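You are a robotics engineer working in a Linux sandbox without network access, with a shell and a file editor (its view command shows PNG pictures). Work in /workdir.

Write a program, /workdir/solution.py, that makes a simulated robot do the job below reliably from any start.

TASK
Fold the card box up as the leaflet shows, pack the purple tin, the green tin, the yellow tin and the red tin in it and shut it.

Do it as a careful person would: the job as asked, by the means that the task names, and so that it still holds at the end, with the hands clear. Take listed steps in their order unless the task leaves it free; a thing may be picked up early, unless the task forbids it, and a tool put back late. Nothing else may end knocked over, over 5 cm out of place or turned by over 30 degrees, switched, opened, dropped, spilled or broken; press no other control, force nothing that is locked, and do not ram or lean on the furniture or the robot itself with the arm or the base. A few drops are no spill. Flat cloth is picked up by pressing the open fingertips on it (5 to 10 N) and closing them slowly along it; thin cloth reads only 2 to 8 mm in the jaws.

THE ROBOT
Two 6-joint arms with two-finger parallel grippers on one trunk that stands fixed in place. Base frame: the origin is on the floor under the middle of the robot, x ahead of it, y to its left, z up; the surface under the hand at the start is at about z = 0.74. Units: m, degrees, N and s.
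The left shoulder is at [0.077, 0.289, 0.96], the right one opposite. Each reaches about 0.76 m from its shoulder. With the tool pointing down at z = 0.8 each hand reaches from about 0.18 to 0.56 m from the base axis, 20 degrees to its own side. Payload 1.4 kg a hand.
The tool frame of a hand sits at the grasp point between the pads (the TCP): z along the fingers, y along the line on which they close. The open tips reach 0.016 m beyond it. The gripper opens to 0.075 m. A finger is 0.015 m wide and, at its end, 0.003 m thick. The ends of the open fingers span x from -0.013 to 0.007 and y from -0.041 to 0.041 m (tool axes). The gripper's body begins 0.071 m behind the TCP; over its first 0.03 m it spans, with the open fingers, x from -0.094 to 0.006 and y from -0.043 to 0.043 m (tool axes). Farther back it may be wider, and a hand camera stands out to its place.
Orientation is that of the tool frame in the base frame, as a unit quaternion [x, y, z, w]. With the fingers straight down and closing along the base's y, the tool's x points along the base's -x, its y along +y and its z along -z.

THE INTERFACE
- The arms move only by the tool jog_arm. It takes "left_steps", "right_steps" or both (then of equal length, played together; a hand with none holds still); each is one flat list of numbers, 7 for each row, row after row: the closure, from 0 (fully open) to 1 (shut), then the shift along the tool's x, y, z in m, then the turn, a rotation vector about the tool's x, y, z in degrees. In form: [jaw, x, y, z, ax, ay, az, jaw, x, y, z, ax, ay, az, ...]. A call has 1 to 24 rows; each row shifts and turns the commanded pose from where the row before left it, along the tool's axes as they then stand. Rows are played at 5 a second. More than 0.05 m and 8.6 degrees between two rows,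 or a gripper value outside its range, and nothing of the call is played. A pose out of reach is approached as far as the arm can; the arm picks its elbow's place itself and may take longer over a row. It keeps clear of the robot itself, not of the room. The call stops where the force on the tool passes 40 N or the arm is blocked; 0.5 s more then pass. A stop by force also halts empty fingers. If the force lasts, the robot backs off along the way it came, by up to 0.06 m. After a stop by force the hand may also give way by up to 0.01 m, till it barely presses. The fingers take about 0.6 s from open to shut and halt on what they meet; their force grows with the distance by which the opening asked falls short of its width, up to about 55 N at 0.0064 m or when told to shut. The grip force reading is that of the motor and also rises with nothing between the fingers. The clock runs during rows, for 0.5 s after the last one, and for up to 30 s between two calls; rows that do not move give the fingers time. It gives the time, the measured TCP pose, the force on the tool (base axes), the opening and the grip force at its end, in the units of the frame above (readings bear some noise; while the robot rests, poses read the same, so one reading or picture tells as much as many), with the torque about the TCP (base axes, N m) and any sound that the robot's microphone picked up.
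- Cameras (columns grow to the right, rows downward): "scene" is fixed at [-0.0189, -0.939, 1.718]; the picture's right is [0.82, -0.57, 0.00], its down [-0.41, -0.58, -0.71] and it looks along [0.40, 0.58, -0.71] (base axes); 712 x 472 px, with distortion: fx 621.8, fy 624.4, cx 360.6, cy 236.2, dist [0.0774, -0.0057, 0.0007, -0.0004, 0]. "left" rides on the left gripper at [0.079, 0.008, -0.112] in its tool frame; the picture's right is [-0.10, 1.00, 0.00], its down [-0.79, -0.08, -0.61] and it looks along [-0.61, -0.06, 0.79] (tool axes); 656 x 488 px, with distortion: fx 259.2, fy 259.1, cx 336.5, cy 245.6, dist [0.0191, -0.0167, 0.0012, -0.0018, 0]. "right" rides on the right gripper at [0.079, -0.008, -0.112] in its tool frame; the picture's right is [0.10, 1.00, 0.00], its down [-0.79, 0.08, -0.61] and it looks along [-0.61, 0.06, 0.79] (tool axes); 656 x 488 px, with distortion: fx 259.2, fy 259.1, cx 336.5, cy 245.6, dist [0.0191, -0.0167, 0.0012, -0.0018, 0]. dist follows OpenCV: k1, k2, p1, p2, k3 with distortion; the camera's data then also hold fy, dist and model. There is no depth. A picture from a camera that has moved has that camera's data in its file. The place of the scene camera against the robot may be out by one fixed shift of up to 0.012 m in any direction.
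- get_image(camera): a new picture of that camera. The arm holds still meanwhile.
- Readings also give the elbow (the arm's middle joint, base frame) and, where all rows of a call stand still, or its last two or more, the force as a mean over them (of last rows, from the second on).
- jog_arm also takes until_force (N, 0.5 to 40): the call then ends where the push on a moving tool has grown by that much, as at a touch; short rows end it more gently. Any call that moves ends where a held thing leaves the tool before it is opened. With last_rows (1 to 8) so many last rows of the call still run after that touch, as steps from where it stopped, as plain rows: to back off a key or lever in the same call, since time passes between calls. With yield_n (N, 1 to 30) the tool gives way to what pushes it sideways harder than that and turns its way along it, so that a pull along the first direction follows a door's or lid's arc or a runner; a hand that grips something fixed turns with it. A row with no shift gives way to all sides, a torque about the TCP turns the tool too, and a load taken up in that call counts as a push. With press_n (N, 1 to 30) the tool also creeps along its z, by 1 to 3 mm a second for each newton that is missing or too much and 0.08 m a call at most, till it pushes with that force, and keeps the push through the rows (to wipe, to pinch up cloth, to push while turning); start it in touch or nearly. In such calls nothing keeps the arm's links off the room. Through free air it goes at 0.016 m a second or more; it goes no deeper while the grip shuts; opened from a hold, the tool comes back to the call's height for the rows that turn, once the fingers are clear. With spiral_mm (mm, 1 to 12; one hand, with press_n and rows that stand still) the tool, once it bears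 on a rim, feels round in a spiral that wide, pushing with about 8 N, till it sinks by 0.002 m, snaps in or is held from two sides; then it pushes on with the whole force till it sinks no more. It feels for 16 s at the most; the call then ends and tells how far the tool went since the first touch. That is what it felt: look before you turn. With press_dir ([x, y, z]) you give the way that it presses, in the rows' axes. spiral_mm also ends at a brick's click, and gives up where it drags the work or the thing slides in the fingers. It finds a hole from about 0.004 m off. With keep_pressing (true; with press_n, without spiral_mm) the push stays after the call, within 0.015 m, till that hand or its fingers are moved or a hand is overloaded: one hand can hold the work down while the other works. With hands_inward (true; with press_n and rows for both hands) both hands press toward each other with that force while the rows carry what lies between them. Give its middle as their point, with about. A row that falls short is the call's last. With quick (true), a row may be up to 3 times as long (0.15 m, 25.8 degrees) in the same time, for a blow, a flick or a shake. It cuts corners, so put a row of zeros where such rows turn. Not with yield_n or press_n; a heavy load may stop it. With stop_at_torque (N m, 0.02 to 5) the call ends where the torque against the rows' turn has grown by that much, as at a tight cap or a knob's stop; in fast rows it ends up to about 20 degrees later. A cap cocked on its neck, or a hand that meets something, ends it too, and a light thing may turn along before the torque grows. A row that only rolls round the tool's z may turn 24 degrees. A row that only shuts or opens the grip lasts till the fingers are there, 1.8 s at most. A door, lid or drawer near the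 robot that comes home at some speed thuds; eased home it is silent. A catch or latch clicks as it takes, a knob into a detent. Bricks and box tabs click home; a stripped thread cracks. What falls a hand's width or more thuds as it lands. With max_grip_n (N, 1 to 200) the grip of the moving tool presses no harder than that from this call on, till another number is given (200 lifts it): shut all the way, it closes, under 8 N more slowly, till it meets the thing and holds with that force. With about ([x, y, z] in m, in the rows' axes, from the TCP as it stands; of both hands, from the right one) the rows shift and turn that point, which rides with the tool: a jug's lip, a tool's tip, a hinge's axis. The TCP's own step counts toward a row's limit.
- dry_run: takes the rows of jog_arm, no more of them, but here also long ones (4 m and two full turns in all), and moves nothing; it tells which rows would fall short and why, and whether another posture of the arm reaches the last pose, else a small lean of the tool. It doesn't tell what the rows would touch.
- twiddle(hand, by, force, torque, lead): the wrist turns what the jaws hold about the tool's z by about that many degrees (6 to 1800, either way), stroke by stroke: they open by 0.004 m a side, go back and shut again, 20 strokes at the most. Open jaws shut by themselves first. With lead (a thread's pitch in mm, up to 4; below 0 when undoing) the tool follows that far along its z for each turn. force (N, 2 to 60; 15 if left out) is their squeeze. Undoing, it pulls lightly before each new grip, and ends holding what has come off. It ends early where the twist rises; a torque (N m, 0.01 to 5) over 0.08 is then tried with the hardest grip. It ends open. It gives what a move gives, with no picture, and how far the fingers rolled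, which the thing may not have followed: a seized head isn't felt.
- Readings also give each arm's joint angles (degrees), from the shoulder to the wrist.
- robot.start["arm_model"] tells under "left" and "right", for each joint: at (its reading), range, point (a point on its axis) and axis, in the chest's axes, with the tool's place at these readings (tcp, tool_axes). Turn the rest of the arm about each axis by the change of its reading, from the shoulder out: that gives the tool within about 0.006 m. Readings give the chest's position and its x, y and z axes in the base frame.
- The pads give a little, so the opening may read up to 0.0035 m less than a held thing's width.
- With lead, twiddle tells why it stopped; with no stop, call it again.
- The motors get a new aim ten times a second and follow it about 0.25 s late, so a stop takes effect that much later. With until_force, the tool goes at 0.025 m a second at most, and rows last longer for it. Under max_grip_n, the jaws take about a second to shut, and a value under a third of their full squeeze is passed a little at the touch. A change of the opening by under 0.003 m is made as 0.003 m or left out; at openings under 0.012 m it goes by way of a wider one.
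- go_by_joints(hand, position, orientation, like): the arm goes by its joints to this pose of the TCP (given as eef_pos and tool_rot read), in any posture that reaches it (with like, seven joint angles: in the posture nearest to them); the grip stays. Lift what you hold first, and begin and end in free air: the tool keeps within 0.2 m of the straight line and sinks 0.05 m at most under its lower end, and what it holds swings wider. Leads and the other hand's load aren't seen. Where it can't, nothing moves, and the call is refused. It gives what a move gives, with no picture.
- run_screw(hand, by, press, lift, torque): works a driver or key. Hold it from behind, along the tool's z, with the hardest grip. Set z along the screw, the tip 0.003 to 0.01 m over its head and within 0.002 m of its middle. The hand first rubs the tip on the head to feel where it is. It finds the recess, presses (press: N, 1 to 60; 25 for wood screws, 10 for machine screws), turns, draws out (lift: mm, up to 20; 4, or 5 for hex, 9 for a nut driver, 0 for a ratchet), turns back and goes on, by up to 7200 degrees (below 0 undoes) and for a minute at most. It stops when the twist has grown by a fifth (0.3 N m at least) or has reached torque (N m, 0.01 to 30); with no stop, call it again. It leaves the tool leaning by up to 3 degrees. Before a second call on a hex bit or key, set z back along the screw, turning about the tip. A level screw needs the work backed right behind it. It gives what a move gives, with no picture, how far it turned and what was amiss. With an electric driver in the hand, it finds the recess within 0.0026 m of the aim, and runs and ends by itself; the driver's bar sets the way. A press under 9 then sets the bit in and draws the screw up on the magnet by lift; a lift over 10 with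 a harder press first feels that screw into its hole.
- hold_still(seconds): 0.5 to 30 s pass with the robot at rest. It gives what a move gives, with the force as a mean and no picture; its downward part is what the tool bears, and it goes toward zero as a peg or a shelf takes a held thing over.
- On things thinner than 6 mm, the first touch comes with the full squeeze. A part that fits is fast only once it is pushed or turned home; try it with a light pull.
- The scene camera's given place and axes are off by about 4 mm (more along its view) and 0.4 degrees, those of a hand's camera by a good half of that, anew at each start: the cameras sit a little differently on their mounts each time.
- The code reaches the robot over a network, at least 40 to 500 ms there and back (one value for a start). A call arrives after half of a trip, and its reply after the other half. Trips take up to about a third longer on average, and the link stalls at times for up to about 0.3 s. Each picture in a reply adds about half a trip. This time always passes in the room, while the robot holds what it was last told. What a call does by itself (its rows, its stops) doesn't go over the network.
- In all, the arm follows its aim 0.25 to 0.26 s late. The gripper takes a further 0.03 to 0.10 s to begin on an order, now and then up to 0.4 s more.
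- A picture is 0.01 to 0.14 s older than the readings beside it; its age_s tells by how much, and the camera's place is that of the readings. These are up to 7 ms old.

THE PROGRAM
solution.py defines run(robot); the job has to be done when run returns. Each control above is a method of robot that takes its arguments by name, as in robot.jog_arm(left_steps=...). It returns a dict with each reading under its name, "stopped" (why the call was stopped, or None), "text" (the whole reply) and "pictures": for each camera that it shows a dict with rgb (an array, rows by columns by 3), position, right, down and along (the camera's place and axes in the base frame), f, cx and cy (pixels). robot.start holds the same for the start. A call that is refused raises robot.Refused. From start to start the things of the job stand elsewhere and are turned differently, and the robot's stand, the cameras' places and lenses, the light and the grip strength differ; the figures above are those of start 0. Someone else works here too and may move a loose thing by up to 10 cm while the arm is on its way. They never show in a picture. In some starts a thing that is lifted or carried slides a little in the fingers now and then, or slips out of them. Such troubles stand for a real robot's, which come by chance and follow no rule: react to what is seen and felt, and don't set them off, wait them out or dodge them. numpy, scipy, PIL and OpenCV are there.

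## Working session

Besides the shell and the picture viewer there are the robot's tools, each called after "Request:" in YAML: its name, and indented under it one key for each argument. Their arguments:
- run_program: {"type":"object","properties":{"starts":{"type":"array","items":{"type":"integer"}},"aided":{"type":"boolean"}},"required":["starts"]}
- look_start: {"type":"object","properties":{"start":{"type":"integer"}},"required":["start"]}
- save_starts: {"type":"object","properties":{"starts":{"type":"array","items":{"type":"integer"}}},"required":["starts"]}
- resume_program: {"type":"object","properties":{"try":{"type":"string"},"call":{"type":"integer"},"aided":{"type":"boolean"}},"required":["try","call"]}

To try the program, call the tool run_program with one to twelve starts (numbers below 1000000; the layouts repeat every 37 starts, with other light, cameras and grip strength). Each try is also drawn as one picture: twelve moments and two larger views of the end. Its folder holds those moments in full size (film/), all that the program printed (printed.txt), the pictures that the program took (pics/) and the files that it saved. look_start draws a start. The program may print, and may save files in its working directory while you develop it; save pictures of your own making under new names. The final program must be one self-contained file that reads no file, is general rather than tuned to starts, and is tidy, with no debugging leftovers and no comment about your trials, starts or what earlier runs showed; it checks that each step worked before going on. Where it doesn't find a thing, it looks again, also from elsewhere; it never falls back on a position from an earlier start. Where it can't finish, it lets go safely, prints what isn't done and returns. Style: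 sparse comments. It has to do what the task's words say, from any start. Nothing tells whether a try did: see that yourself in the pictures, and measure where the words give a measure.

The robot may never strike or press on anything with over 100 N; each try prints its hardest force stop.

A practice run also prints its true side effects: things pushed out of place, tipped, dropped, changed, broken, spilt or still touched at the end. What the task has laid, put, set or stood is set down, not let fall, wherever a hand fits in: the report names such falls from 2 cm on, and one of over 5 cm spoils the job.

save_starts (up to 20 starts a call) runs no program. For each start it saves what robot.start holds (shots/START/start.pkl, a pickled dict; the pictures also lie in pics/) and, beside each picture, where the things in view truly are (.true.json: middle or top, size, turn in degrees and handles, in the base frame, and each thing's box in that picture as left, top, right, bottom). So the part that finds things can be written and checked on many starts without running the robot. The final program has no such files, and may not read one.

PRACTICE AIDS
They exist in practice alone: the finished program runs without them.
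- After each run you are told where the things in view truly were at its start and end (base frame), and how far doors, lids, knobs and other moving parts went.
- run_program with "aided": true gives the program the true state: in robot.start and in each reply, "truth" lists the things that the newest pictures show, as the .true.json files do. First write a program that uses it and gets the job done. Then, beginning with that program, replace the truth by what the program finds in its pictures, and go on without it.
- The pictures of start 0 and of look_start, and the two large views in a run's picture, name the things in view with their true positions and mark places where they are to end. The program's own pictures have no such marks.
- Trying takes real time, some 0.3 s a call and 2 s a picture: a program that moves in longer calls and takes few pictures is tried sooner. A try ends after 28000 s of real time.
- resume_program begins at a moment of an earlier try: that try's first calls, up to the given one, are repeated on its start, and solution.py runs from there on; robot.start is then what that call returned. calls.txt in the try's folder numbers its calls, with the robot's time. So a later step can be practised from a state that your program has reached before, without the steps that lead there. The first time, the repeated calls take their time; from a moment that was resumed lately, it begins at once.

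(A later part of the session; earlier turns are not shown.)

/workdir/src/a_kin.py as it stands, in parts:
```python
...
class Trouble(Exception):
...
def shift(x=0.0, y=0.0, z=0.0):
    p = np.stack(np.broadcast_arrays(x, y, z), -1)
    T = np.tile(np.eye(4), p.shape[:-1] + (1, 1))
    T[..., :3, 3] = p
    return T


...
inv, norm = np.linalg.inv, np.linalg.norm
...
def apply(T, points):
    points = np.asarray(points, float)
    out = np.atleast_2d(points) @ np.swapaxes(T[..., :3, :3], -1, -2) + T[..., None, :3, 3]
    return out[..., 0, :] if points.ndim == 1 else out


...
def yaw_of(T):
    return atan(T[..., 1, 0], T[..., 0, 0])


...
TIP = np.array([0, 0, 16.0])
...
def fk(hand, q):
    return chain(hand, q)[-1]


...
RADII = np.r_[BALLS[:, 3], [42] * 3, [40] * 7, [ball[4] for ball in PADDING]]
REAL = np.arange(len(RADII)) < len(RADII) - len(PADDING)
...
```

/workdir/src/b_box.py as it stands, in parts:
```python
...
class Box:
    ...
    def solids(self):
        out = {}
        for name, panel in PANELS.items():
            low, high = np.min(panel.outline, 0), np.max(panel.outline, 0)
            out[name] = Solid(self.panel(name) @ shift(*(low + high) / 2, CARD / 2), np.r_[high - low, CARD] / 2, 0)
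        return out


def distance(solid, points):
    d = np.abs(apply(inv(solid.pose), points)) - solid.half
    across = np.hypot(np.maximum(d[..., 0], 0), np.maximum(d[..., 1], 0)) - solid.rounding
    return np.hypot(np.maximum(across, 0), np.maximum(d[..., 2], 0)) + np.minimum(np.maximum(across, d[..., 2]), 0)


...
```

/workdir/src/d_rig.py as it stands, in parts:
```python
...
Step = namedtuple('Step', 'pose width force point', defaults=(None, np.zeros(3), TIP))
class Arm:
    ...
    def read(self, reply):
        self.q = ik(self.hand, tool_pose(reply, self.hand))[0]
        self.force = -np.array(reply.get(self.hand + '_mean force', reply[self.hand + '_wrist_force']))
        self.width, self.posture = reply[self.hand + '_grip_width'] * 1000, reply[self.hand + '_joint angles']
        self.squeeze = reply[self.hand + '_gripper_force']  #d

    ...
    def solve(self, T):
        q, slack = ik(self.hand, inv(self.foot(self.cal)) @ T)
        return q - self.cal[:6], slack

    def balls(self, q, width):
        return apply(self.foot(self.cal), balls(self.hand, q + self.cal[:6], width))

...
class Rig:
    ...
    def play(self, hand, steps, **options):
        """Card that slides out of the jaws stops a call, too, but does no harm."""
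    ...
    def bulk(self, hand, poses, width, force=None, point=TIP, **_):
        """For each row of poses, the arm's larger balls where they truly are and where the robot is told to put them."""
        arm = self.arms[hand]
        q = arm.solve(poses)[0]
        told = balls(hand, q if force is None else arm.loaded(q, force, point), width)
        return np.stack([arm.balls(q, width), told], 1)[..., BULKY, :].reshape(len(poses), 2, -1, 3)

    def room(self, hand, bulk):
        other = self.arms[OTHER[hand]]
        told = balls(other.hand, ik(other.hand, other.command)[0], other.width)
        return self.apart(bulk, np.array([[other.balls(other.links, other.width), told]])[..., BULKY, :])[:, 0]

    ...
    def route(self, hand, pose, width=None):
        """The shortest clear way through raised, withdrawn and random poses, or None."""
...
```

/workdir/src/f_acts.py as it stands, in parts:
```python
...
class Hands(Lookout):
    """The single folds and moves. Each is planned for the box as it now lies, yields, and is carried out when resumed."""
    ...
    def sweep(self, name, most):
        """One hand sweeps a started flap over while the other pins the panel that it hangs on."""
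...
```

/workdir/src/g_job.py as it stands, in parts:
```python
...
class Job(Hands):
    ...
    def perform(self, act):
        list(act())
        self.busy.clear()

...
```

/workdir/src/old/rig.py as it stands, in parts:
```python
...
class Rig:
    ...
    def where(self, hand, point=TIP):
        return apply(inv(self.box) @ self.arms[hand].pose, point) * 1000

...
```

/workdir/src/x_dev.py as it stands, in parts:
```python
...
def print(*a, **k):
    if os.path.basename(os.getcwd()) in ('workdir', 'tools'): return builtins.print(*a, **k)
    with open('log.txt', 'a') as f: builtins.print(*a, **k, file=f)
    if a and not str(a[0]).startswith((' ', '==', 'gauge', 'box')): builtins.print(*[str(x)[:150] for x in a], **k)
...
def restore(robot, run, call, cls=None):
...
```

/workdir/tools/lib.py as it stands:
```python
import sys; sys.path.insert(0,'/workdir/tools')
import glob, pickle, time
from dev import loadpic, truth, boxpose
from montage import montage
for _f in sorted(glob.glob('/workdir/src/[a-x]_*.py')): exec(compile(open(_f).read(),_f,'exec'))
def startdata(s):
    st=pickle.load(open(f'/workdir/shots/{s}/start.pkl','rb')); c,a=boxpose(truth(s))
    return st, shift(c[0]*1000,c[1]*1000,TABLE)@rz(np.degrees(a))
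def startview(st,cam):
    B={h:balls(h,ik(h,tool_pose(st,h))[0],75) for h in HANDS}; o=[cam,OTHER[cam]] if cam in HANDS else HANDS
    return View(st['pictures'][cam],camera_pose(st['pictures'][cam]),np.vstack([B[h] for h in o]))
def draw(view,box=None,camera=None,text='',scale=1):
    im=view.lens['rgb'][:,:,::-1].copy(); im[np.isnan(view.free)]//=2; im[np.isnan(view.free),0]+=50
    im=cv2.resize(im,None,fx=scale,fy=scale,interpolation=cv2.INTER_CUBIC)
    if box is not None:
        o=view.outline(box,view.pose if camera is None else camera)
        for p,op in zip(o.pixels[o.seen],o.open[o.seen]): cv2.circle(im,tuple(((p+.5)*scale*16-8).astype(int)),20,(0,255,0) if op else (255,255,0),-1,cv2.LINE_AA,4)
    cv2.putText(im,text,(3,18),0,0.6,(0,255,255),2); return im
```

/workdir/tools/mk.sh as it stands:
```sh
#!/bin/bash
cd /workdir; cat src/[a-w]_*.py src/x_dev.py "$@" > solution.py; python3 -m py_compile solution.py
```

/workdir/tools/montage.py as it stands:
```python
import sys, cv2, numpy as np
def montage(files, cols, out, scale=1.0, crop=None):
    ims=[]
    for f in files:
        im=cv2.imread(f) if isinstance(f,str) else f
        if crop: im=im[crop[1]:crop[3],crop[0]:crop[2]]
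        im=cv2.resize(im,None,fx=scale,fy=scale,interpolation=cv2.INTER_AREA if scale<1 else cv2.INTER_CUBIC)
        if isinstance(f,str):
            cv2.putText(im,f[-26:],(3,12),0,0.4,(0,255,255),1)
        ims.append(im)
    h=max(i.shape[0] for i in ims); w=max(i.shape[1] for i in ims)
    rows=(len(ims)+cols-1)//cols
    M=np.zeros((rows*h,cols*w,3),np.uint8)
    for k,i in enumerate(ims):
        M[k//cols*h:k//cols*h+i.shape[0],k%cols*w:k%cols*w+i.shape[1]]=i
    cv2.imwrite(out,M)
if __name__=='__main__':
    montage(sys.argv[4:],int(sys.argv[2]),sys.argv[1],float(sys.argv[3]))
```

Request:
run_program:
  starts: [119,123,118]
  aided: true

```text
start 119: the program ran to its end; ended at 2167 s after 940 calls; force stops 0; side effects: none; picture: runs/105_start119/film.png
truly, at the start (base frame, m): card box middle [0.342, -0.068, 0.741], turned 157.0 degrees; purple tin middle [0.214, 0.196, 0.75], turned 146.0 degrees; card box inside top [0.341, -0.07, 0.743], turned 157.0 degrees; green tin middle [0.308, 0.2, 0.75], turned -167.0 degrees; yellow tin middle [0.426, 0.208, 0.75], turned 88.0 degrees; red tin middle [0.499, 0.209, 0.75], turned -90.0 degrees; card box right side middle [0.239, -0.024, 0.741], turned to 0.0 degrees (shut 90.0, open 0.0); card box right back ear middle [0.195, -0.126, 0.741], turned to 0.0 degrees (shut 90.0, open 0.0); card box back wall middle [0.298, -0.171, 0.741], turned to -0.0 degrees (shut 90.0, open 0.0); card box right front ear middle [0.284, 0.079, 0.741], turned to -0.0 degrees (shut 90.0, open 0.0); card box front wall middle [0.387, 0.035, 0.741], turned to -0.0 degrees (shut 90.0, open 0.0); card box wall top middle [0.398, 0.061, 0.741], turned to -0.0 degrees (shut 90.0, open 0.0);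 card box left side middle [0.445, -0.113, 0.741], turned to 0.0 degrees (shut 90.0, open 0.0); card box inner wall middle [0.409, 0.087, 0.741], turned to -0.0 degrees (shut 90.0, open 0.0); card box left back ear middle [0.401, -0.215, 0.741], turned to 0.0 degrees (shut 90.0, open 0.0); card box right lid wing middle [0.16, -0.232, 0.741], turned to 0.0 degrees (shut 90.0, open 0.0)
truly, at the end (base frame, m): card box inside top [0.408, 0.026, 0.743], turned 173.0 degrees; card box wall top middle [0.418, 0.11, 0.792], turned to 91.3 degrees (shut 90.0, open 0.0); card box front wall middle [0.419, 0.114, 0.767], turned to 89.5 degrees (shut 90.0, open 0.0); card box inner wall middle [0.418, 0.107, 0.767], turned to 87.9 degrees (shut 90.0, open 0.0); card box lid flap middle [0.417, 0.102, 0.769], turned to 86.6 degrees (shut 90.0, open 0.0); card box back wall middle [0.398, -0.06, 0.767], turned to 87.6 degrees (shut 90.0, open 0.0); card box right side middle [0.323, 0.038, 0.767], turned to 90.6 degrees (shut 90.0, open 0.0); card box right lid wing middle [0.329, 0.033, 0.772], turned to 97.6 degrees (shut 90.0, open 0.0); card box lid middle [0.407, 0.021, 0.791], turned to 93.2 degrees (shut 90.0, open 0.0); bronze sculpture middle [0.287, -0.703, 1.132], turned 180.0 degrees; box leaflet middle [0.623, -0.102, 0.873], turned -95.0 degrees; card box left lid wing middle [0.486, 0.014, 0.772], turned to 98.3 degrees (shut 90.0, open 0.0); card box left side middle [0.494, 0.017, 0.767], turned to 90.6 degrees (shut 90.0, open 0.0)
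truly, parts that move: card box right side turns from 90 (shut) to 0 (open) degrees: 0 at the start, 0 to 147.2 on the way, 90.6 at the end; card box right back ear turns from 90 (shut) to 0 (open) degrees: 0 at the start, -28.8 to 156.2 on the way, 89.5 at the end; card box back wall turns from 90 (shut) to 0 (open) degrees: -0 at the start, -0.3 to 90.7 on the way, 87.6 at the end; card box right front ear turns from 90 (shut) to 0 (open) degrees: -0 at the start, -28.8 to 154 on the way, 89.6 at the end; card box front wall turns from 90 (shut) to 0 (open) degrees: -0 at the start, -0.1 to 90.6 on the way, 89.5 at the end; card box wall top turns from 90 (shut) to 0 (open) degrees: -0 at the start, -0 to 94.8 on the way, 91.3 at the end; card box left side turns from 90 (shut) to 0 (open) degrees: 0 at the start, 0 to 147 on the way, 90.6 at the end; card box inner wall turns from 90 (shut) to 0 (open) degrees: -0 at the start, -0 to 126.3 on the way, 87.9 at the end
pack the green tin: the tin is not in the fingers

start 123: the program ran to its end; ended at 1923 s after 980 calls; force stops 0; side effects: none; picture: runs/105_start123/film.png
truly, at the start (base frame, m): card box middle [0.255, -0.097, 0.741], turned 172.0 degrees; purple tin middle [0.21, 0.165, 0.75], turned 78.0 degrees; card box inside top [0.254, -0.099, 0.743], turned 172.0 degrees; green tin middle [0.291, 0.19, 0.75], turned -104.0 degrees; yellow tin middle [0.379, 0.204, 0.75], turned -84.0 degrees; red tin middle [0.467, 0.204, 0.75], turned 150.0 degrees; card box front wall middle [0.271, 0.014, 0.741], turned to -0.0 degrees (shut 90.0, open 0.0); card box left side middle [0.366, -0.113, 0.741], turned to 0.0 degrees (shut 90.0, open 0.0); card box wall top middle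 [0.275, 0.043, 0.741], turned to -0.0 degrees (shut 90.0, open 0.0); card box left front ear middle [0.382, -0.002, 0.741], turned to -0.0 degrees (shut 90.0, open 0.0); card box right side middle [0.144, -0.081, 0.741], turned to -0.0 degrees (shut 90.0, open 0.0); card box inner wall middle [0.279, 0.071, 0.741], turned to -0.0 degrees (shut 90.0, open 0.0); card box back wall middle [0.239, -0.208, 0.741], turned to -0.0 degrees (shut 90.0, open 0.0); card box right front ear middle [0.16, 0.03, 0.741], turned to -0.0 degrees (shut 90.0, open 0.0); card box left back ear middle [0.349, -0.224, 0.741], turned to 0.0 degrees (shut 90.0, open 0.0); box leaflet middle [0.58, -0.073, 0.873], turned -93.0 degrees
truly, at the end (base frame, m): card box middle [0.402, 0.184, 0.763], turned 146.0 degrees; purple tin middle [0.21, 0.165, 0.75], turned 78.0 degrees; card box inside top [0.401, 0.182, 0.765], turned 146.0 degrees; green tin middle [0.29, 0.19, 0.75], turned -105.0 degrees; card box right side middle [0.329, 0.229, 0.799], turned to 84.1 degrees (shut 90.0, open 0.0); card box right front ear middle [0.403, 0.283, 0.81], turned to 82.2 degrees (shut 90.0, open 0.0); card box inner wall middle [0.459, 0.254, 0.828], turned to 66.5 degrees (shut 90.0, open 0.0); card box front wall middle [0.462, 0.265, 0.796], turned to 45.3 degrees (shut 90.0, open 0.0); card box right back ear middle [0.304, 0.144, 0.787], turned to 87.7 degrees (shut 90.0, open 0.0); card box left front ear middle [0.502, 0.215, 0.796], turned to 82.1 degrees (shut 90.0, open 0.0); card box back wall middle [0.338, 0.092, 0.752], turned to 9.0 degrees (shut 90.0, open 0.0); card box lid flap middle [0.227, -0.073, 0.769], turned to 57.6 degrees (shut 90.0, open 0.0); card box left side middle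 [0.475, 0.129, 0.778], turned to 84.2 degrees (shut 90.0, open 0.0); card box left back ear middle [0.402, 0.073, 0.772], turned to 79.5 degrees (shut 90.0, open 0.0); card box left lid wing middle [0.344, -0.046, 0.762], turned to 92.2 degrees (shut 90.0, open 0.0); card box right lid wing middle [0.21, 0.046, 0.781], turned to 89.3 degrees (shut 90.0, open 0.0)
truly, parts that move: card box front wall turns from 90 (shut) to 0 (open) degrees: -0 at the start, -5.9 to 90.6 on the way, 45.3 at the end; card box left side turns from 90 (shut) to 0 (open) degrees: 0 at the start, 0 to 140.3 on the way, 84.2 at the end; card box wall top turns from 90 (shut) to 0 (open) degrees: -0 at the start, -0 to 94.3 on the way, 48.7 at the end; card box left front ear turns from 90 (shut) to 0 (open) degrees: -0 at the start, -11.7 to 158.2 on the way, 82.1 at the end; card box right side turns from 90 (shut) to 0 (open) degrees: -0 at the start, -0 to 142.4 on the way, 84.1 at the end; card box inner wall turns from 90 (shut) to 0 (open) degrees: -0 at the start, -0 to 124.8 on the way, 66.5 at the end; card box back wall turns from 90 (shut) to 0 (open) degrees: -0 at the start, -0.2 to 90.6 on the way, 9 at the end; card box right front ear turns from 90 (shut) to 0 (open) degrees: -0 at the start, -16.8 to 155.8 on the way, 82.2 at the end
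fold the near front ear: the left hand is held up
fold the back wall: the box does not look as it did
fold the back wall: the box does not look as it did
fold the back wall: the box does not look as it did
NOT DONE fold the back wall could not make out the box

start 118: the program ran to its end; ended at 1612 s after 803 calls; force stops 0; side effects: none; picture: runs/105_start118/film.png
truly, at the start (base frame, m): card box middle [0.437, 0.001, 0.741], turned 179.0 degrees; purple tin middle [0.329, 0.221, 0.75], turned -98.0 degrees; card box inside top [0.437, -0.001, 0.743], turned 179.0 degrees; green tin middle [0.429, 0.241, 0.75], turned 165.0 degrees; yellow tin middle [0.523, 0.248, 0.75], turned -76.0 degrees; red tin middle [0.615, 0.261, 0.75], turned -170.0 degrees; card box right side middle [0.325, 0.003, 0.741], turned to 0.0 degrees (shut 90.0, open 0.0); card box right back ear middle [0.323, -0.109, 0.741], turned to 0.0 degrees (shut 90.0, open 0.0); card box right front ear middle [0.328, 0.116, 0.741], turned to -0.0 degrees (shut 90.0, open 0.0); card box inner wall middle [0.441, 0.17, 0.741], turned to -0.0 degrees (shut 90.0, open 0.0); card box wall top middle [0.441, 0.142, 0.741], turned to -0.0 degrees (shut 90.0, open 0.0); card box front wall middle [0.44, 0.113, 0.741], turned to -0.0 degrees (shut 90.0, open 0.0); card box back wall middle [0.435, -0.112, 0.741], turned to -0.0 degrees (shut 90.0, open 0.0); card box right lid wing middle [0.33, -0.22, 0.741], turned to 0.0 degrees (shut 90.0, open 0.0); card box lid middle [0.432, -0.219, 0.741], turned to 0.0 degrees (shut 90.0, open 0.0); card box left front ear middle [0.552, 0.11, 0.741], turned to -0.0 degrees (shut 90.0, open 0.0)
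truly, at the end (base frame, m): card box middle [0.44, -0.022, 0.741], turned 175.0 degrees; purple tin middle [0.329, 0.221, 0.75], turned -98.0 degrees; card box inside top [0.44, -0.024, 0.743], turned 175.0 degrees; green tin middle [0.429, 0.241, 0.75], turned 165.0 degrees; yellow tin middle [0.523, 0.248, 0.75], turned -76.0 degrees; red tin middle [0.615, 0.261, 0.75], turned -170.0 degrees; card box right lid wing middle [0.34, -0.237, 0.761], turned to 96.6 degrees (shut 90.0, open 0.0); card box lid flap middle [0.412, -0.332, 0.76], turned to 61.2 degrees (shut 90.0, open 0.0); card box lid middle [0.42, -0.24, 0.742], turned to -0.2 degrees (shut 90.0, open 0.0); card box left lid wing middle [0.499, -0.251, 0.761], turned to 97.0 degrees (shut 90.0, open 0.0); card box right back ear middle [0.369, -0.101, 0.772], turned to 85.8 degrees (shut 90.0, open 0.0); card box wall top middle [0.452, 0.107, 0.772], turned to 63.5 degrees (shut 90.0, open 0.0); card box back wall middle [0.43, -0.134, 0.742], turned to 0.2 degrees (shut 90.0, open 0.0); card box right front ear middle [0.382, 0.056, 0.772], turned to 110.5 degrees (shut 90.0, open 0.0); card box inner wall middle [0.449, 0.082, 0.776], turned to 82.3 degrees (shut 90.0, open 0.0); card box front wall middle [0.45, 0.086, 0.755], turned to 32.1 degrees (shut 90.0, open 0.0)
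truly, parts that move: card box right side turns from 90 (shut) to 0 (open) degrees: 0 at the start, 0 to 145.9 on the way, 78.6 at the end; card box right back ear turns from 90 (shut) to 0 (open) degrees: 0 at the start, -26.4 to 157.6 on the way, 85.8 at the end; card box right front ear turns from 90 (shut) to 0 (open) degrees: -0 at the start, -26.5 to 153.2 on the way, 110.5 at the end; card box inner wall turns from 90 (shut) to 0 (open) degrees: -0 at the start, -0 to 124 on the way, 82.3 at the end; card box wall top turns from 90 (shut) to 0 (open) degrees: -0 at the start, -0 to 94.5 on the way, 63.5 at the end; card box front wall turns from 90 (shut) to 0 (open) degrees: -0 at the start, -0.1 to 90.7 on the way, 32.1 at the end; card box back wall turns from 90 (shut) to 0 (open) degrees: -0 at the start, -1 to 90.8 on the way, 0.2 at the end; card box right lid wing turns from 90 (shut) to 0 (open) degrees: 0 at the start, 0 to 172 on the way, 96.6 at the end
fold the near wing: the right hand is held up
fold the back wall: the box does not look as it did
fold the back wall: the box does not look as it did
NOT DONE fold the back wall it did not work out
```

```bash
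cd /workdir; for s in 118 123; do echo "#### $s"; grep -n "rolled\|pressed\|  down \|light\|clicked\|both\|^==\|inspect\|wall \|over\|arrange\|STOP" runs/105_start$s/log.txt | sed -n '/== fold the front wall/,$p' | sed 's/  */ /g; s/ fix \[[^]]*\]//' | cut -c1-190 | head -70; done
```

```text
#### 118
133:== fold the front wall
134: arrange 0.17 -> 0.24 12 None
136: plan fold the front wall 1.01 cost 0.28 work 1.13 hold 1.35 gap 1.01
149: rolled w 9.7 d(-0 0 -0.1) ns=88 nfe=90 inner=121 front=90 ffe=90 fs=88
154: pressed [ 0.5 -63.5 60.1] [ -2. 1. -35.] d(1 1 -0.1) t1 
155: down 3 w 8.5 [ 2. -1. -18.] [ 0. 3. -34.] 
156: down 6 w 8.8 [ 5. -0. -25.] [ 1. 2. -33.] heard: click, click
157: clicked d(1 1 -0.1) inner=98 top=82
159: both [-4.3 14.1 57.9] [ -2. 1. -19.] [ -0. 1. -32.] heard: click, click d(1 1 -0.1) inner=86 top=94
163: inspect #396 right 119/121 83/83 d(-0 1 0.0) front=88/90 top=94/93 inner=88/86
165:== fold the near back ear
166: arrange -0.13 -> 0.47 1 ('near side', array([400., 28.]), -5)
169: inspect #406 left 159/207 d(-1 -2 -0.1) 
175: over d(1 -2 -0.7) nbe=158
176: inspect #434 right 146/166 18/23 d(1 0 -0.1) nbe=85/87 fs=93/90
178:== fold the far back ear
184: over d(2 -1 -1.3) fbe=160
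185: inspect #462 right 132/144 18/23 d(0 -0 -0.6) fbe=84/87
187:== fold the back wall
188: plan fold the back wall 1.45 cost 0.10 work 1.45 hold 1.50 gap 2.01
193: wall -4.2 l[ 1. 87. 37.] F[-1. -3. 0.] r[ 17. -236. 4.] F[ -1. 3. -28.]
195: over d(-1 -91 -0.4) t92 back=91 fbe=98
196: inspect #495 right 229/284 64/82 d(1 -0 0.0) back=32/34
198:== lay the lid flat
204: inspect #516 right 213/245 58/61 d(-0 -2 -0.7) back=0/0
206:== fold the far wing
212: inspect #538 right 107/109 21/21 d(1 3 -0.4) fw=16/15
214:== fold the far wing
220: over d(0 -3 0.3) t1 fw=172
221: inspect #568 left 186/204 21/21 d(-1 -1 0.3) fw=96/97
223:== fold the near wing
224: arrange -2.50 -> 0.42 4 ('near side', array([400., 28.]), 5)
227: inspect #577 left 217/234 d(-1 0 0.3) 
233: inspect #598 right 210/245 20/21 d(1 1 -0.0) top=90/93 nw=20/20 fw=94/97
235:== fold the near wing
248: inspect #627 right 128/220 13/13 d(3 1 -1.0) nfe=89/83 nw=16/21 fs=92/68 fbe=85/64 fw=93/97
249: inspect #629 right 149/215 12/12 d(4 -1 -0.8) nfe=90/83 nw=19/21 fs=88/68 fbe=86/64
251:== fold the near wing
257: over d(9 -6 -2.9) t4 nw=172 ffe=85 fbe=64 fs=68
258: inspect #656 right 183/273 31/39 d(3 -1 -0.7) nfe=90/83 nw=99/97 fs=88/67
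259: inspect #659 left 203/249 36/39 d(4 1 -0.3) inner=88/58 nfe=88/83 nw=99/97 fbe=86/82
261:== fold the tuck
268: inspect #682 left 149/183 17/17 d(-0 2 0.0) front=87/48 inner=86/58 tuck=20/20 fs=86/67 ffe=90/85 fbe=87/82 fw=94/97
270:== fold the tuck
276: over d(0 0 -0.0) t4 inner=58 ffe=85 tuck=112 fw=97 fbe=82 fs=67
277: inspect #708 right 206/275 25/26 d(4 3 -1.0) front=79/48~ top=81/45 inner=82/58~ tuck=62/61 fs=86/67 fbe=87/82
279:== fold the back wall
280: plan fold the back wall 0.98 cost 0.18 work 0.98 hold 1.50 gap 2.01
284: inspect #716 left 190/241 85/102 d(1 1 -0.2) front=74/48~ inner=84/58 back=2/4 nfe=88/83 fs=86/67
286:== fold the back wall
287: plan fold the back wall 1.50 cost 0.59 work 1.50 hold 1.50 gap 1.82
291: inspect #724 right 230/288 81/88 d(2 2 -0.8) front=71/48 top=79/45 inner=84/58 back=2/4 nfe=89/83
293:== fold the back wall
294: plan fold the back wall 1.22 cost 0.46 work 1.50 hold 1.22 gap 1.49
299: wall -6.3 l[-31. 83. 44.] F[ 4. -7. -6.] r[ 1. -230. 3.] F[ -0. 3. -28.]
304: over d(2 2 -0.8) ns=79 nfe=107 fs=77
305: inspect #758 right 153/218 50/59 d(2 -2 0.0) front=71/35 top=79/56 inner=84/75 back=0/-0~ ns=80/79 nfe=89/106 fs=81/77 ffe=88/105
306: inspect #761 left 167/201 42/42 d(2 -1 -0.1) back=-1/0 ns=78/79 nfe=88/106 fs=80/77
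308:== fold the back wall
309: plan fold the back wall 1.00 cost 0.31 work 1.00 hold 1.22 gap 1.47
314: wall -11.2 l[ 3. 78. 42.] F[-0. -1. -1.] r[ 4. -229. 4.] F[ 0. 4. -27.]
319: over d(2 -1 -0.1) ffe=110 fs=77
320: inspect #793 right 202/250 61/63 d(1 0 -0.5) front=67/32 top=79/64 back=-1/-0~ nfe=88/110 ffe=88/109
321: inspect #796 right 130/166 38/40 d(1 1 -0.7) front=64/32~ back=-1/0 nfe=88/110 ffe=88/109
323:NOT DONE fold the back wall it did not work out
#### 123
203:== fold the front wall
204: arrange -3.00 -> -0.74 27 ('far side', array([ 330., -116.]), -20)
207: inspect #512 left 167/201 d(-4 -1 0.6) ffe=89/85
209: plan fold the front wall 1.41 cost 0.49 work 1.42 hold 1.46 gap 1.41
220: rolled w 8.6 d(1 0 0.3) front=90 fs=88 top=58 ns=88 inner=121 nfe=90
225: pressed [ -6.8 -69.7 52.7] [ -3. -3. -35.] d(-1 1 -0.2) inner=117
226: down 3 w 9.0 [ 1. -1. -16.] [ -1. -3. -31.] heard: click, click
227: clicked d(-1 1 -0.2) top=90 inner=91
229: both [-6.4 47.7 57.1] [ -2. 0. -19.] [ -1. -3. -33.] heard: click, click d(-1 1 -0.2) top=94 inner=86
232: inspect #601 right 128/134 78/78 d(-1 0 -0.7) front=91/90 top=93/93 inner=86/86
234:== fold the near back ear
235: arrange -3.00 -> -0.40 36 ('front', array([350., 28.]), -10)
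238: inspect #611 left 146/193 d(-5 -2 0.3) front=94/89 inner=86/89
245: over d(-1 3 -0.7) front=90 ns=92 inner=89 nbe=163
246: inspect #638 right 123/138 19/23 d(1 3 -0.3) front=90/90 nbe=87/89
248:== fold the far back ear
254: over d(1 5 -1.0) fbe=158
255: inspect #663 right 129/143 22/23 d(3 4 -0.7) fbe=82/84
257:== fold the back wall
258: plan fold the back wall 1.50 cost 0.08 work 1.50 hold 1.50 gap 1.74
263: wall 0.6 l[ 1. 93. 32.] F[-1. -5. 0.] r[ 12. -232. 2.] F[ -1. 3. -27.]
265: over d(-2 -87 0.0) t91 front=90 back=91
266: inspect #698 right 217/258 39/56 d(5 -0 -0.4) front=86/89 top=93/90 back=31/91~ fs=86/89
268:== lay the lid flat
274: inspect #718 right 184/199 50/52 d(4 -1 -0.3) front=85/89 top=93/90 back=1/0
276:== fold the far wing
282: inspect #742 right 101/117 21/21 d(2 -0 -0.1) fw=19/17
284:== fold the far wing
285: arrange 0.24 -> 0.31 2 None
291: over d(-0 1 -0.4) t1 top=90 fw=166
292: inspect #769 left 198/226 21/21 d(-2 -4 0.5) fs=86/89 fw=91/92
294:== fold the near wing
295: arrange -3.00 -> 0.42 1 ('front', array([370., 28.]), -5)
298: inspect #778 left 200/225 d(-5 -2 -0.1) top=92/88
304: inspect #803 right 232/261 21/21 d(3 2 0.1) nw=16/18 fw=88/92
306:== fold the near wing
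307: arrange -0.86 -> 0.18 9 ('near side', array([350., 52.]), 0)
310: inspect #813 left 178/228 d(-1 -5 0.3) top=92/88
316: over d(1 -1 0.2) t3 top=88 fw=92 nw=162
317: inspect #839 right 253/273 38/39 d(4 0 -0.4) front=86/89 top=91/88 nw=90/90 fw=88/92
319:== fold the tuck
325: inspect #862 right 204/213 22/23 d(3 8 -0.7) front=84/89 tuck=19/21
327:== fold the tuck
337: over d(37 -104 -14.6) t36 top=64 inner=107 back=36
338: inspect #892 right 167/244 17/22 d(1 32 0.5) t15 front=83/53 top=89/49 inner=93/67 tuck=62/20 nfe=89/85
339: inspect #894 right 128/220 23/26 d(-0 28 1.7) t15 front=83/53 top=89/49 inner=93/67 tuck=54/20 ns=92/86 nfe=90/85 ffe=89/85
340: inspect #896 right 89/144 20/26 d(-2 3 1.5) t15 front=85/53 top=90/49 inner=93/67 tuck=23/20 nfe=90/85
341: inspect #898 right 112/141 26/26 d(2 3 -0.1) t15 front=85/53 top=90/49 inner=93/67 tuck=14/20 ns=90/86 ffe=90/85 fw=88/92
342: inspect #900 right 77/132 23/26 d(2 -4 0.6) t15 front=84/53 top=90/49 inner=93/67 back=1/15 tuck=24/20 ffe=89/85
344:== fold the tuck
350: over d(4 0 -0.2) t15 inner=67 back=15 tuck=108
351: inspect #924 right 191/230 41/45 d(3 3 -0.6) t15 front=85/53 top=89/49 inner=93/67 tuck=57/58 nfe=90/85
353:== fold the back wall
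354: plan fold the back wall 1.07 cost 0.21 work 1.50 hold 1.07 gap 1.14
358: inspect #932 right 165/239 44/59 d(-1 -7 1.8) t13 front=86/53 top=90/49 inner=93/67 back=5/13 lid=-3/-0 nfe=90/85 ffe=89/85
360:== fold the back wall
361: plan fold the back wall 1.50 cost 0.41 work 1.50 hold 1.50 gap 1.60
365: inspect #940 right 87/163 5/24 d(2 -2 2.6) t12 front=95/52 top=91/49 inner=93/67 back=49/12 nfe=90/84 nbe=91/88 ffe=89/84
367: inspect #944 left 127/245 27/70 d(-9 -55 7.2) t9 front=82/53 top=86/49~ inner=92/67 back=3/10 ns=93/86 nfe=90/86 fs=80/86
368: inspect #946 left 150/240 13/54 d(-3 -42 1.6) t9 inner=94/67 back=3/10 nfe=89/86 fs=81/86
369: inspect #948 left 193/289 89/101 d(-2 -4 0.5) t9 inner=93/67 back=3/10 nfe=90/86 fs=77/86 fw=89/92
370: inspect #950 left 134/233 27/61 d(3 -22 1.0) t9 inner=93/67 back=7/10 lid=-4/-1 tuck=54/58 nfe=90/86 fs=82/86 fw=89/92
371: inspect #952 left 87/166 35/60 d(-9 -39 6.3) t9 front=86/53 top=89/49 inner=92/67 back=6/10 ns=89/86 nfe=90/86 fs=81/86 ffe=89/86
373:== fold the back wall
374: plan fold the back wall 1.04 cost 0.31 work 1.50 hold 1.04 gap 2.12
378: inspect #960 right 51/230 13/65 d(-1 41 -33.5) t10 front=90/45 top=90/49 inner=93/66 back=0/9 nfe=90/82 ffe=89/82 fw=89/92
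379: inspect #962 right 52/284 21/99 d(1 42 -33.9) t10 front=90/45 top=90/49 inner=93/66 back=2/9~ nfe=90/82 fs=77/84 ffe=90/82 fw=89/92
380: inspect #965 left 30/215 17/95 d(1 41 -33.2) t10 inner=93/66 back=3/9 nfe=90/82 fs=76/84 ffe=89/82 fw=89/92
381: inspect #968 right 61/166 8/44 d(3 41 -35.0) t10 inner=93/66 back=4/9 nfe=90/82 fs=78/84 fw=89/92
382: inspect #970 right 56/282 21/98 d(3 46 -33.9) t10 front=89/45 inner=93/66 back=1/9 nfe=90/82 fs=76/84 fw=89/92
```

```bash
cd /workdir; sed -n 223,258p runs/105_start118/log.txt | sed 's/  */ /g; s/ fix \[[^]]*\]//' | cut -c1-190; echo; sed -n 319,338p runs/105_start123/log.txt | sed 's/  */ /g; s/ fix \[[^]]*\]//' | cut -c1-190
```

```text
== fold the near wing
 arrange -2.50 -> 0.42 4 ('near side', array([400., 28.]), 5)
 plan slide the box 1.50 cost 0.00 left
 look #570 left 96/121 d(-2 0 0.3) inner=90/86
 inspect #577 left 217/234 d(-1 0 0.3) 
 plan start the near wing 1.50 cost 0.00 right
 v 0 facing -1 cant 0 most 27
 look #580 right 55/63 d(1 -0 0.2) 
 land right -0.5 F -0.8 -> -7.8 [-0.2 -0.6 0.3] sag -0.9
 u -26.5 [64. 64. 0. 63. 63. 62. 61. 60. 58.] d(-1 -1 -0.4) t1 nw=46
 inspect #598 right 210/245 20/21 d(1 1 -0.0) top=90/93 nw=20/20 fw=94/97
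 checkpoint 598 cpu 109
== fold the near wing
 plan fold the near wing 1.05 cost 0.79 work 1.50 hold 1.07 gap 1.05
 v [5.] facing [1] lean [-15] cant [-10] wide [1]
 look #600 right 66/68 d(4 -2 -0.4) top=90/93
 astray left False [-0.2 0.9 0.2 2.7 2.2 -1.1]
 astray left False [-0.2 0.8 0.5 2.5 2.1 -1.1]
 land left -12 F -22.6 -> -22.7 [ 35.7 -27.1 30.6] sag 36.5
 hold left [ 46. -175. -0.] tilt 35 [ -5. 7. -23.]
 lag right 0 [24. 0. 5.] [9. 2. 0.]
 lag right 0 [25. 1. 4.] [14. 1. -2.]
 lag right 0 [27. 2. 2.] [18. 2. -4.]
 lag right 0 [25. 1. 2.] [19. 5. -4.]
fold the near wing: the right hand is held up
 inspect #627 right 128/220 13/13 d(3 1 -1.0) nfe=89/83 nw=16/21 fs=92/68 fbe=85/64 fw=93/97
 inspect #629 right 149/215 12/12 d(4 -1 -0.8) nfe=90/83 nw=19/21 fs=88/68 fbe=86/64
 checkpoint 629 cpu 115
== fold the near wing
 plan fold the near wing 0.91 cost 1.03 work 1.28 hold 0.91 gap 0.93
 v [5.] facing [1] lean [-15] cant [-10] wide [1]
 look #631 right 60/64 d(5 -1 -0.8) nfe=90/83 fs=88/68 fbe=86/64
 land left -2.5 F -1.1 -> -6.3 [-1.7 1.7 -0.3] sag -2.4
 hold left [ 24. -163. 4.] tilt 35 [ 3. -2. -25.]
 over d(9 -6 -2.9) t4 nw=172 ffe=85 fbe=64 fs=68
 inspect #656 right 183/273 31/39 d(3 -1 -0.7) nfe=90/83 nw=99/97 fs=88/67

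== fold the tuck
 plan start the tuck 0.93 cost 0.05 right
 v -25 facing 1 cant 0 most 27
 look #841 right 100/119 d(5 1 -0.6) front=86/89 top=91/88 fw=88/92
 land right -8 F -0.9 -> -10.2 [ 2.8 0.9 -3.9] sag 1.1
 u -26.8 [67. 67. 0. 67. 66. 65. 64. 63. 61.] d(5 0 -0.6) t3 front=89 top=88 fw=92 tuck=47
 inspect #862 right 204/213 22/23 d(3 8 -0.7) front=84/89 tuck=19/21
 checkpoint 862 cpu 176
== fold the tuck
 plan fold the tuck 0.95 cost 0.48 work 1.50 hold 1.19 gap 0.95
 v [0] facing [1] lean [-15] cant [10] wide [1]
 look #864 right 125/151 d(3 4 -0.6) front=84/89
 astray left False [-0.3 1. 0.8 3.4 2.1 -1.1]
 astray left False [-0.3 1. 0.6 3.8 1.9 -1.4]
 land left -5 F -24.2 -> -30.0 [ 26.7 -35.5 36.6] sag 37.3
 hold left [ 37. -215. 44.] tilt 35 [ -2. 2. -23.]
 lag right 0 [ 1. -13. -1.] [1. 0. 1.]
 lag right 0 [ 2. -11. -0.] [-0. 1. 0.]
 over d(37 -104 -14.6) t36 top=64 inner=107 back=36
 inspect #892 right 167/244 17/22 d(1 32 0.5) t15 front=83/53 top=89/49 inner=93/67 tuck=62/20 nfe=89/85
```

```bash
cd /workdir; sed -n 599,612p runs/105_start118/calls.txt | cut -c1-220; ls runs/105_start118 | grep at_ | tr '\n' ' '; cat > tmp/t.py <<'E'
exec(open('/workdir/tools/lib.py').read())
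for run,call,name,most in (('105_start118',598,'near wing',174),('105_start123',862,'tuck',114)):
    g=restore(type('R',(),{'start':{}}),run,call)
    _p=Hands.pair
    def pair(g,*a,**k):
        g.res=_p(g,*a,**k); g.tasks=a; return g.res
    Hands.pair=pair
    next(g.sweep(name,most)); Hands.pair=_p
    i,pose=g.res; arm=g.arms['left']; P=shift(z=25)@pose
    print(run,'box',g.box.pose[:2,3].round(),round(yaw_of(g.box.pose)),'hold',apply(inv(g.box.pose)@pose,TIP).round(),'z axis',(inv(g.box.pose)@pose)[:3,2].round(2),'x axis',(inv(g.box.pose)@pose)[:3,0].round(2),'q',arm.solve(pose)[0].round())
    w=g.tasks[0]; r=g.arms['right']; T=shift(z=35)@w.poses[i,0]; r.aim=r.q=r.solve(T)[0]; r.command=fk('right',r.q+r.sag); r.width=75; g.busy['right']='works'
    way=g.route('left',P,50); 
    for T in way:
        c=arm.balls(arm.solve(T)[0],75); 
        d={n:np.where(REAL,distance(s,c)-RADII,999) for n,s in (g.fixtures|g.box.solids()).items()}
        n=min(d,key=lambda n:d[n].min()); print('  ',apply(inv(g.box.pose)@T,TIP).round(),n,'%.0f'%d[n].min(),'ball',d[n].argmin(),'room %.1f'%g.room('left',g.bulk('left',np.array([[T]]),75))[0])
E
OMP_NUM_THREADS=1 python3 tmp/t.py
```

```text
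599 1211.9 s jog_arm
600 1212.3 s get_image
601 1216.9 s jog_arm
602 1218.0 s go_by_joints
603 1219.2 s jog_arm
604 1221.1 s jog_arm
605 1222.5 s jog_arm
606 1224.0 s jog_arm
607 1225.5 s jog_arm
608 1226.9 s jog_arm
609 1228.3 s jog_arm
610 1229.8 s jog_arm
611 1231.3 s jog_arm
612 1232.9 s jog_arm
at_120.pkl at_154.pkl at_204.pkl at_229.pkl at_255.pkl at_282.pkl at_309.pkl at_396.pkl at_40.pkl at_434.pkl at_462.pkl at_495.pkl at_516.pkl at_538.pkl at_568.pkl at_598.pkl at_62.pkl at_629.pkl at_659.pkl at_682.pkl at_708.pkl at_716.pkl at_724.pkl at_761.pkl at_796.pkl at_98.pkl   plan fold the near wing 1.05 cost 0.79 work 1.50 hold 1.07 gap 1.05
105_start118 box [397.  25.] 3 hold [  28. -165.    7.] z axis [ 0.29 -0.5  -0.82] x axis [-0.41  0.71 -0.57] q [-49.  57.  74.  14.   5.   6.]
   [-71. 296. 197.] board 151 ball 71 room 19.8
   [-44. 277. 189.] board 151 ball 71 room 19.0
   [-20. 255. 180.] board 150 ball 71 room 18.2
   [  3. 229. 171.] board 148 ball 71 room 17.3
   [ 23. 201. 161.] top 132 ball 4 room 16.3
   [ 40. 170. 151.] top 108 ball 0 room 15.2
   [ 54. 137. 140.] top 86 ball 0 room 14.0
   [ 65. 101. 128.] top 73 ball 0 room 12.8
   [ 72.  65. 115.] top 61 ball 1 room 11.6
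   [ 75.  27. 103.] far side 49 ball 1 room 10.3
   [ 74. -12.  89.] far side 36 ball 1 room 9.0
   [ 68. -51.  75.] far side 22 ball 1 room 7.7
   [ 59. -90.  61.] far side 6 ball 1 room 6.3
   [  45. -128.   47.] far back ear 9 ball 13 room 4.3
   [  28. -165.   32.] far wing 10 ball 11 room 2.4
  plan fold the tuck 0.95 cost 0.48 work 1.50 hold 1.19 gap 0.95
105_start123 box [347.  36.] -1 hold [   0. -166.    7.] z axis [ 0.   -0.57 -0.82] x axis [-0.    0.82 -0.57] q [-52.  50.  89.  12.  19.  36.]
   [-47. 276. 195.] board 149 ball 71 room 24.0
   [-24. 255. 186.] board 148 ball 71 room 23.3
   [ -4. 230. 176.] board 148 ball 71 room 21.8
   [ 14. 203. 167.] top 138 ball 4 room 20.3
   [ 29. 174. 156.] top 116 ball 4 room 18.7
   [ 41. 142. 146.] leaflet 97 ball 47 room 17.1
   [ 50. 108. 135.] leaflet 79 ball 47 room 15.4
   [ 55.  73. 125.] top 67 ball 1 room 13.7
   [ 56.  36. 114.] far side 56 ball 1 room 12.0
   [ 53.  -1. 102.] far side 45 ball 1 room 10.3
   [ 46. -39.  91.] far side 35 ball 1 room 8.6
   [ 35. -76.  80.] far side 28 ball 1 room 7.1
   [  20. -113.   68.] far back ear 17 ball 1 room 5.8
   [  -0. -149.   57.] far wing 40 ball 1 room 4.1
   [   0. -166.   32.] lid 22 ball 0 room 3.3
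```

```bash
cd /workdir; ls runs/105_start118/film runs/105_start123/film; sed -n 863,870p runs/105_start123/calls.txt; ls runs/105_start123/pics | grep "^8[5-9]" | grep png| tr '\n' ' '; ls runs/105_start123 | head -30 | grep -v "at_\|see_"
```

```text
runs/105_start118/film:
00_0s.png
01_87s.png
02_142s.png
03_260s.png
04_384s.png
05_540s.png
06_676s.png
07_923s.png
08_1074s.png
09_1370s.png
10_1502s.png
11_1612s.png

runs/105_start123/film:
00_0s.png
01_116s.png
02_211s.png
03_389s.png
04_526s.png
05_683s.png
06_849s.png
07_1102s.png
08_1344s.png
09_1554s.png
10_1714s.png
11_1923s.png
863 1680.6 s jog_arm
864 1680.9 s get_image
865 1685.3 s jog_arm
866 1686.3 s go_by_joints
867 1687.4 s jog_arm
868 1689.1 s jog_arm
869 1690.5 s jog_arm
870 1691.8 s jog_arm
853_scene.png 856_right.png 859_left.png 866_left.png 868_right.png 887_scene.png 892_right.png 894_right.png calls.txt
```

```bash
cd /workdir; cat > tmp/r.py <<'E'
def run(robot):
    g = restore(robot, '105_start118', 598)
    def hold(hand, pose, push, side=None, height=25):
        arm = g.arms[hand]; way = g.route(hand, shift(z=height) @ pose, 50)
        g.play(hand, [Step(T, 50) for T in way[:-5]])
        for T in way[-5:] + way[-1:]:
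            g.play(hand, [Step(T, 50)]); g.call('get_image', camera='scene'); g.call('get_image', camera='right')
            print('  ', g.calls, apply(inv(g.box.pose) @ T, TIP).round(), apply(inv(g.box.pose) @ arm.pose, TIP).round(), (arm.aim - arm.q).round(1), arm.force.round(), arm.q.round())
        raise Trouble('x')
    g.hold = hold
    try: g.perform(partial(g.sweep, 'near wing', 174))
    except Trouble as t: print(t)
E
tools/mk.sh tmp/r.py
```

```text
(no output)
```

Request:
resume_program:
  try: "105_start118"
  call: 598
  aided: true

```text
start 118: the program ran to its end; ended at 1227 s after 21 calls; force stops 0; side effects: none; picture: runs/106_start118/film.png
truly, at the start (base frame, m): card box middle [0.437, 0.001, 0.741], turned 179.0 degrees; purple tin middle [0.329, 0.221, 0.75], turned -98.0 degrees; card box inside top [0.437, -0.001, 0.743], turned 179.0 degrees; green tin middle [0.429, 0.241, 0.75], turned 165.0 degrees; yellow tin middle [0.523, 0.248, 0.75], turned -76.0 degrees; red tin middle [0.615, 0.261, 0.75], turned -170.0 degrees; card box right side middle [0.325, 0.003, 0.741], turned to 0.0 degrees (shut 90.0, open 0.0); card box right back ear middle [0.323, -0.109, 0.741], turned to 0.0 degrees (shut 90.0, open 0.0); card box right front ear middle [0.328, 0.116, 0.741], turned to -0.0 degrees (shut 90.0, open 0.0); card box inner wall middle [0.441, 0.17, 0.741], turned to -0.0 degrees (shut 90.0, open 0.0); card box wall top middle [0.441, 0.142, 0.741], turned to -0.0 degrees (shut 90.0, open 0.0); card box front wall middle [0.44, 0.113, 0.741], turned to -0.0 degrees (shut 90.0, open 0.0); card box back wall middle [0.435, -0.112, 0.741], turned to -0.0 degrees (shut 90.0, open 0.0); card box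 right lid wing middle [0.33, -0.22, 0.741], turned to 0.0 degrees (shut 90.0, open 0.0); card box lid middle [0.432, -0.219, 0.741], turned to 0.0 degrees (shut 90.0, open 0.0); card box left front ear middle [0.552, 0.11, 0.741], turned to -0.0 degrees (shut 90.0, open 0.0)
truly, at the end (base frame, m): card box middle [0.394, 0.021, 0.741], turned -177.0 degrees; purple tin middle [0.329, 0.221, 0.75], turned -98.0 degrees; card box inside top [0.394, 0.019, 0.743], turned -177.0 degrees; green tin middle [0.429, 0.241, 0.75], turned 165.0 degrees; yellow tin middle [0.523, 0.248, 0.75], turned -76.0 degrees; red tin middle [0.615, 0.261, 0.75], turned -170.0 degrees; card box right lid wing middle [0.305, -0.207, 0.749], turned to 19.5 degrees (shut 90.0, open 0.0); card box back wall middle [0.4, -0.091, 0.742], turned to 1.1 degrees (shut 90.0, open 0.0); card box left back ear middle [0.456, -0.061, 0.766], turned to 86.6 degrees (shut 90.0, open 0.0); card box lid middle [0.406, -0.198, 0.743], turned to -0.9 degrees (shut 90.0, open 0.0); card box left lid wing middle [0.485, -0.197, 0.762], turned to 97.1 degrees (shut 90.0, open 0.0); card box right back ear middle [0.341, -0.067, 0.767], turned to 86.1 degrees (shut 90.0, open 0.0); card box lid flap middle [0.411, -0.301, 0.743], turned to 0.5 degrees (shut 90.0, open 0.0); card box left side middle [0.48, 0.025, 0.767], turned to 91.1 degrees (shut 90.0, open 0.0); card box right side middle [0.308, 0.016, 0.767], turned to 89.8 degrees (shut 90.0, open 0.0); card box inner wall middle [0.39, 0.1, 0.767], turned to 86.3 degrees (shut 90.0, open 0.0)
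truly, parts that move: card box right side turns from 90 (shut) to 0 (open) degrees: 0 at the start, 0 to 145.9 on the way, 89.8 at the end; card box right back ear turns from 90 (shut) to 0 (open) degrees: 0 at the start, -26.4 to 157.6 on the way, 86.1 at the end; card box right front ear turns from 90 (shut) to 0 (open) degrees: -0 at the start, -26.5 to 153.2 on the way, 89.6 at the end; card box inner wall turns from 90 (shut) to 0 (open) degrees: -0 at the start, -0 to 124 on the way, 86.3 at the end; card box wall top turns from 90 (shut) to 0 (open) degrees: -0 at the start, -0 to 94.5 on the way, 92.9 at the end; card box front wall turns from 90 (shut) to 0 (open) degrees: -0 at the start, -0.1 to 90.7 on the way, 89.5 at the end; card box back wall turns from 90 (shut) to 0 (open) degrees: -0 at the start, -1 to 90.8 on the way, 1.1 at the end; card box right lid wing turns from 90 (shut) to 0 (open) degrees: 0 at the start, 0 to 45.8 on the way, 19.5 at the end
x
```

```bash
cd /workdir; cat runs/106*/log.txt; ls runs/106*/pics | grep png | tr '\n' ' '
```

```text
  plan fold the near wing 1.05 cost 0.79 work 1.50 hold 1.07 gap 1.05
  v [5.] facing [1] lean [-15] cant [-10] wide [1]
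  look #600 right 64/67 fix [-2.   1.7 -0.4] d(4 -1 -0.4) top=90/93
   604 [ 76. -15.  89.] [ 72. -10.  88.] [-0.1  0.5 -1.  -0.1  0.   0.2] [ 3. -1. -1.] [-34.  39.  84.  32.   4.   6.]
   607 [ 71. -54.  75.] [ 68. -51.  79.] [-0.1  0.5 -0.1 -0.9 -0.2  0.1] [ 4. -1. -1.] [-38.  43.  81.  29.   4.   6.]
   610 [ 61. -92.  61.] [ 56. -88.  66.] [ 0.   0.9 -0.7 -0.9 -0.   0.2] [ 3. -3. -0.] [-42.  46.  79.  25.   4.   6.]
   613 [  47. -130.   47.] [  44. -126.   51.] [-0.1  0.7 -0.3 -1.2 -0.   0.3] [ 3. -2. -0.] [-45.  50.  76.  22.   5.   6.]
   616 [  30. -167.   32.] [  28. -161.   34.] [-0.2  0.7 -0.6 -1.   0.   0.1] [ 3. -2. -1.] [-49.  54.  73.  18.   5.   6.]
   619 [  30. -167.   32.] [  28. -165.   35.] [-0.   0.6 -0.4 -0.4  0.1  0.1] [ 2. -2. -1.] [-49.  54.  73.  18.   5.   6.]
x
657_right.png 659_right.png 662_scene.png 663_right.png 665_scene.png 666_right.png 668_scene.png 669_right.png 671_scene.png 672_right.png 674_scene.png 675_right.png 677_scene.png 678_right.png 
```

```bash
cd /workdir; cat > tmp/r.py <<'E'
def run(robot):
    g = restore(robot, '105_start118', 598)
    def hold(hand, pose, push, side=None, height=25):
        arm = g.arms[hand]; way = g.route(hand, shift(z=height) @ pose, 50); T = way[-1]
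        g.play(hand, [Step(T, 50) for T in way + way[-1:] * 2])
        g.call('get_image', camera='scene'); g.call('get_image', camera='right'); g.call('get_image', camera='left')
        print('  ', g.calls, apply(inv(g.box.pose) @ T, TIP).round(), apply(inv(g.box.pose) @ arm.pose, TIP).round(), (arm.aim - arm.q).round(1), arm.force.round(), arm.q.round(), arm.width)
        raise Trouble('x')
    g.hold = hold
    try: g.perform(partial(g.sweep, 'near wing', 174))
    except Trouble as t: print(t)
E
tools/mk.sh tmp/r.py
```

```text
(no output)
```

Request:
resume_program:
  try: "105_start118"
  call: 598
  aided: true

```text
start 118: the program ran to its end; ended at 1218 s after 6 calls; force stops 0; side effects: none; picture: runs/107_start118/film.png
truly, at the start (base frame, m): card box middle [0.437, 0.001, 0.741], turned 179.0 degrees; purple tin middle [0.329, 0.221, 0.75], turned -98.0 degrees; card box inside top [0.437, -0.001, 0.743], turned 179.0 degrees; green tin middle [0.429, 0.241, 0.75], turned 165.0 degrees; yellow tin middle [0.523, 0.248, 0.75], turned -76.0 degrees; red tin middle [0.615, 0.261, 0.75], turned -170.0 degrees; card box right side middle [0.325, 0.003, 0.741], turned to 0.0 degrees (shut 90.0, open 0.0); card box right back ear middle [0.323, -0.109, 0.741], turned to 0.0 degrees (shut 90.0, open 0.0); card box right front ear middle [0.328, 0.116, 0.741], turned to -0.0 degrees (shut 90.0, open 0.0); card box inner wall middle [0.441, 0.17, 0.741], turned to -0.0 degrees (shut 90.0, open 0.0); card box wall top middle [0.441, 0.142, 0.741], turned to -0.0 degrees (shut 90.0, open 0.0); card box front wall middle [0.44, 0.113, 0.741], turned to -0.0 degrees (shut 90.0, open 0.0); card box back wall middle [0.435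, -0.112, 0.741], turned to -0.0 degrees (shut 90.0, open 0.0); card box right lid wing middle [0.33, -0.22, 0.741], turned to 0.0 degrees (shut 90.0, open 0.0); card box lid middle [0.432, -0.219, 0.741], turned to 0.0 degrees (shut 90.0, open 0.0); card box left front ear middle [0.552, 0.11, 0.741], turned to -0.0 degrees (shut 90.0, open 0.0)
truly, at the end (base frame, m): card box middle [0.394, 0.021, 0.741], turned -177.0 degrees; green tin middle [0.429, 0.241, 0.75], turned 165.0 degrees; card box right lid wing middle [0.305, -0.207, 0.749], turned to 19.5 degrees (shut 90.0, open 0.0); card box back wall middle [0.4, -0.091, 0.742], turned to 1.1 degrees (shut 90.0, open 0.0); card box lid middle [0.406, -0.198, 0.743], turned to -0.9 degrees (shut 90.0, open 0.0); card box left back ear middle [0.456, -0.061, 0.766], turned to 86.6 degrees (shut 90.0, open 0.0); card box left lid wing middle [0.485, -0.197, 0.762], turned to 97.1 degrees (shut 90.0, open 0.0); card box right back ear middle [0.341, -0.067, 0.767], turned to 86.1 degrees (shut 90.0, open 0.0); card box lid flap middle [0.411, -0.301, 0.743], turned to 0.5 degrees (shut 90.0, open 0.0); card box left side middle [0.48, 0.025, 0.767], turned to 91.1 degrees (shut 90.0, open 0.0); card box right side middle [0.308, 0.016, 0.767], turned to 89.8 degrees (shut 90.0, open 0.0); card box inner wall middle [0.39, 0.1, 0.767], turned to 86.3 degrees (shut 90.0, open 0.0); card box wall top middle [0.39, 0.104, 0.792], turned to 92.9 degrees (shut 90.0, open 0.0); box leaflet middle [0.724, -0.01, 0.873], turned -83.0 degrees
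truly, parts that move: card box right side turns from 90 (shut) to 0 (open) degrees: 0 at the start, 0 to 89.8 on the way, 89.8 at the end; card box right back ear turns from 90 (shut) to 0 (open) degrees: 0 at the start, 0 to 86.1 on the way, 86.1 at the end; card box right front ear turns from 90 (shut) to 0 (open) degrees: -0 at the start, -0 to -0 on the way, -0 at the end; card box inner wall turns from 90 (shut) to 0 (open) degrees: -0 at the start, -0 to 86.3 on the way, 86.3 at the end; card box wall top turns from 90 (shut) to 0 (open) degrees: -0 at the start, -0 to 92.9 on the way, 92.9 at the end; card box front wall turns from 90 (shut) to 0 (open) degrees: -0 at the start, -0 to -0 on the way, -0 at the end; card box back wall turns from 90 (shut) to 0 (open) degrees: -0 at the start, -0 to 1.1 on the way, 1.1 at the end; card box right lid wing turns from 90 (shut) to 0 (open) degrees: 0 at the start, 0 to 19.5 on the way, 19.5 at the end
x
```

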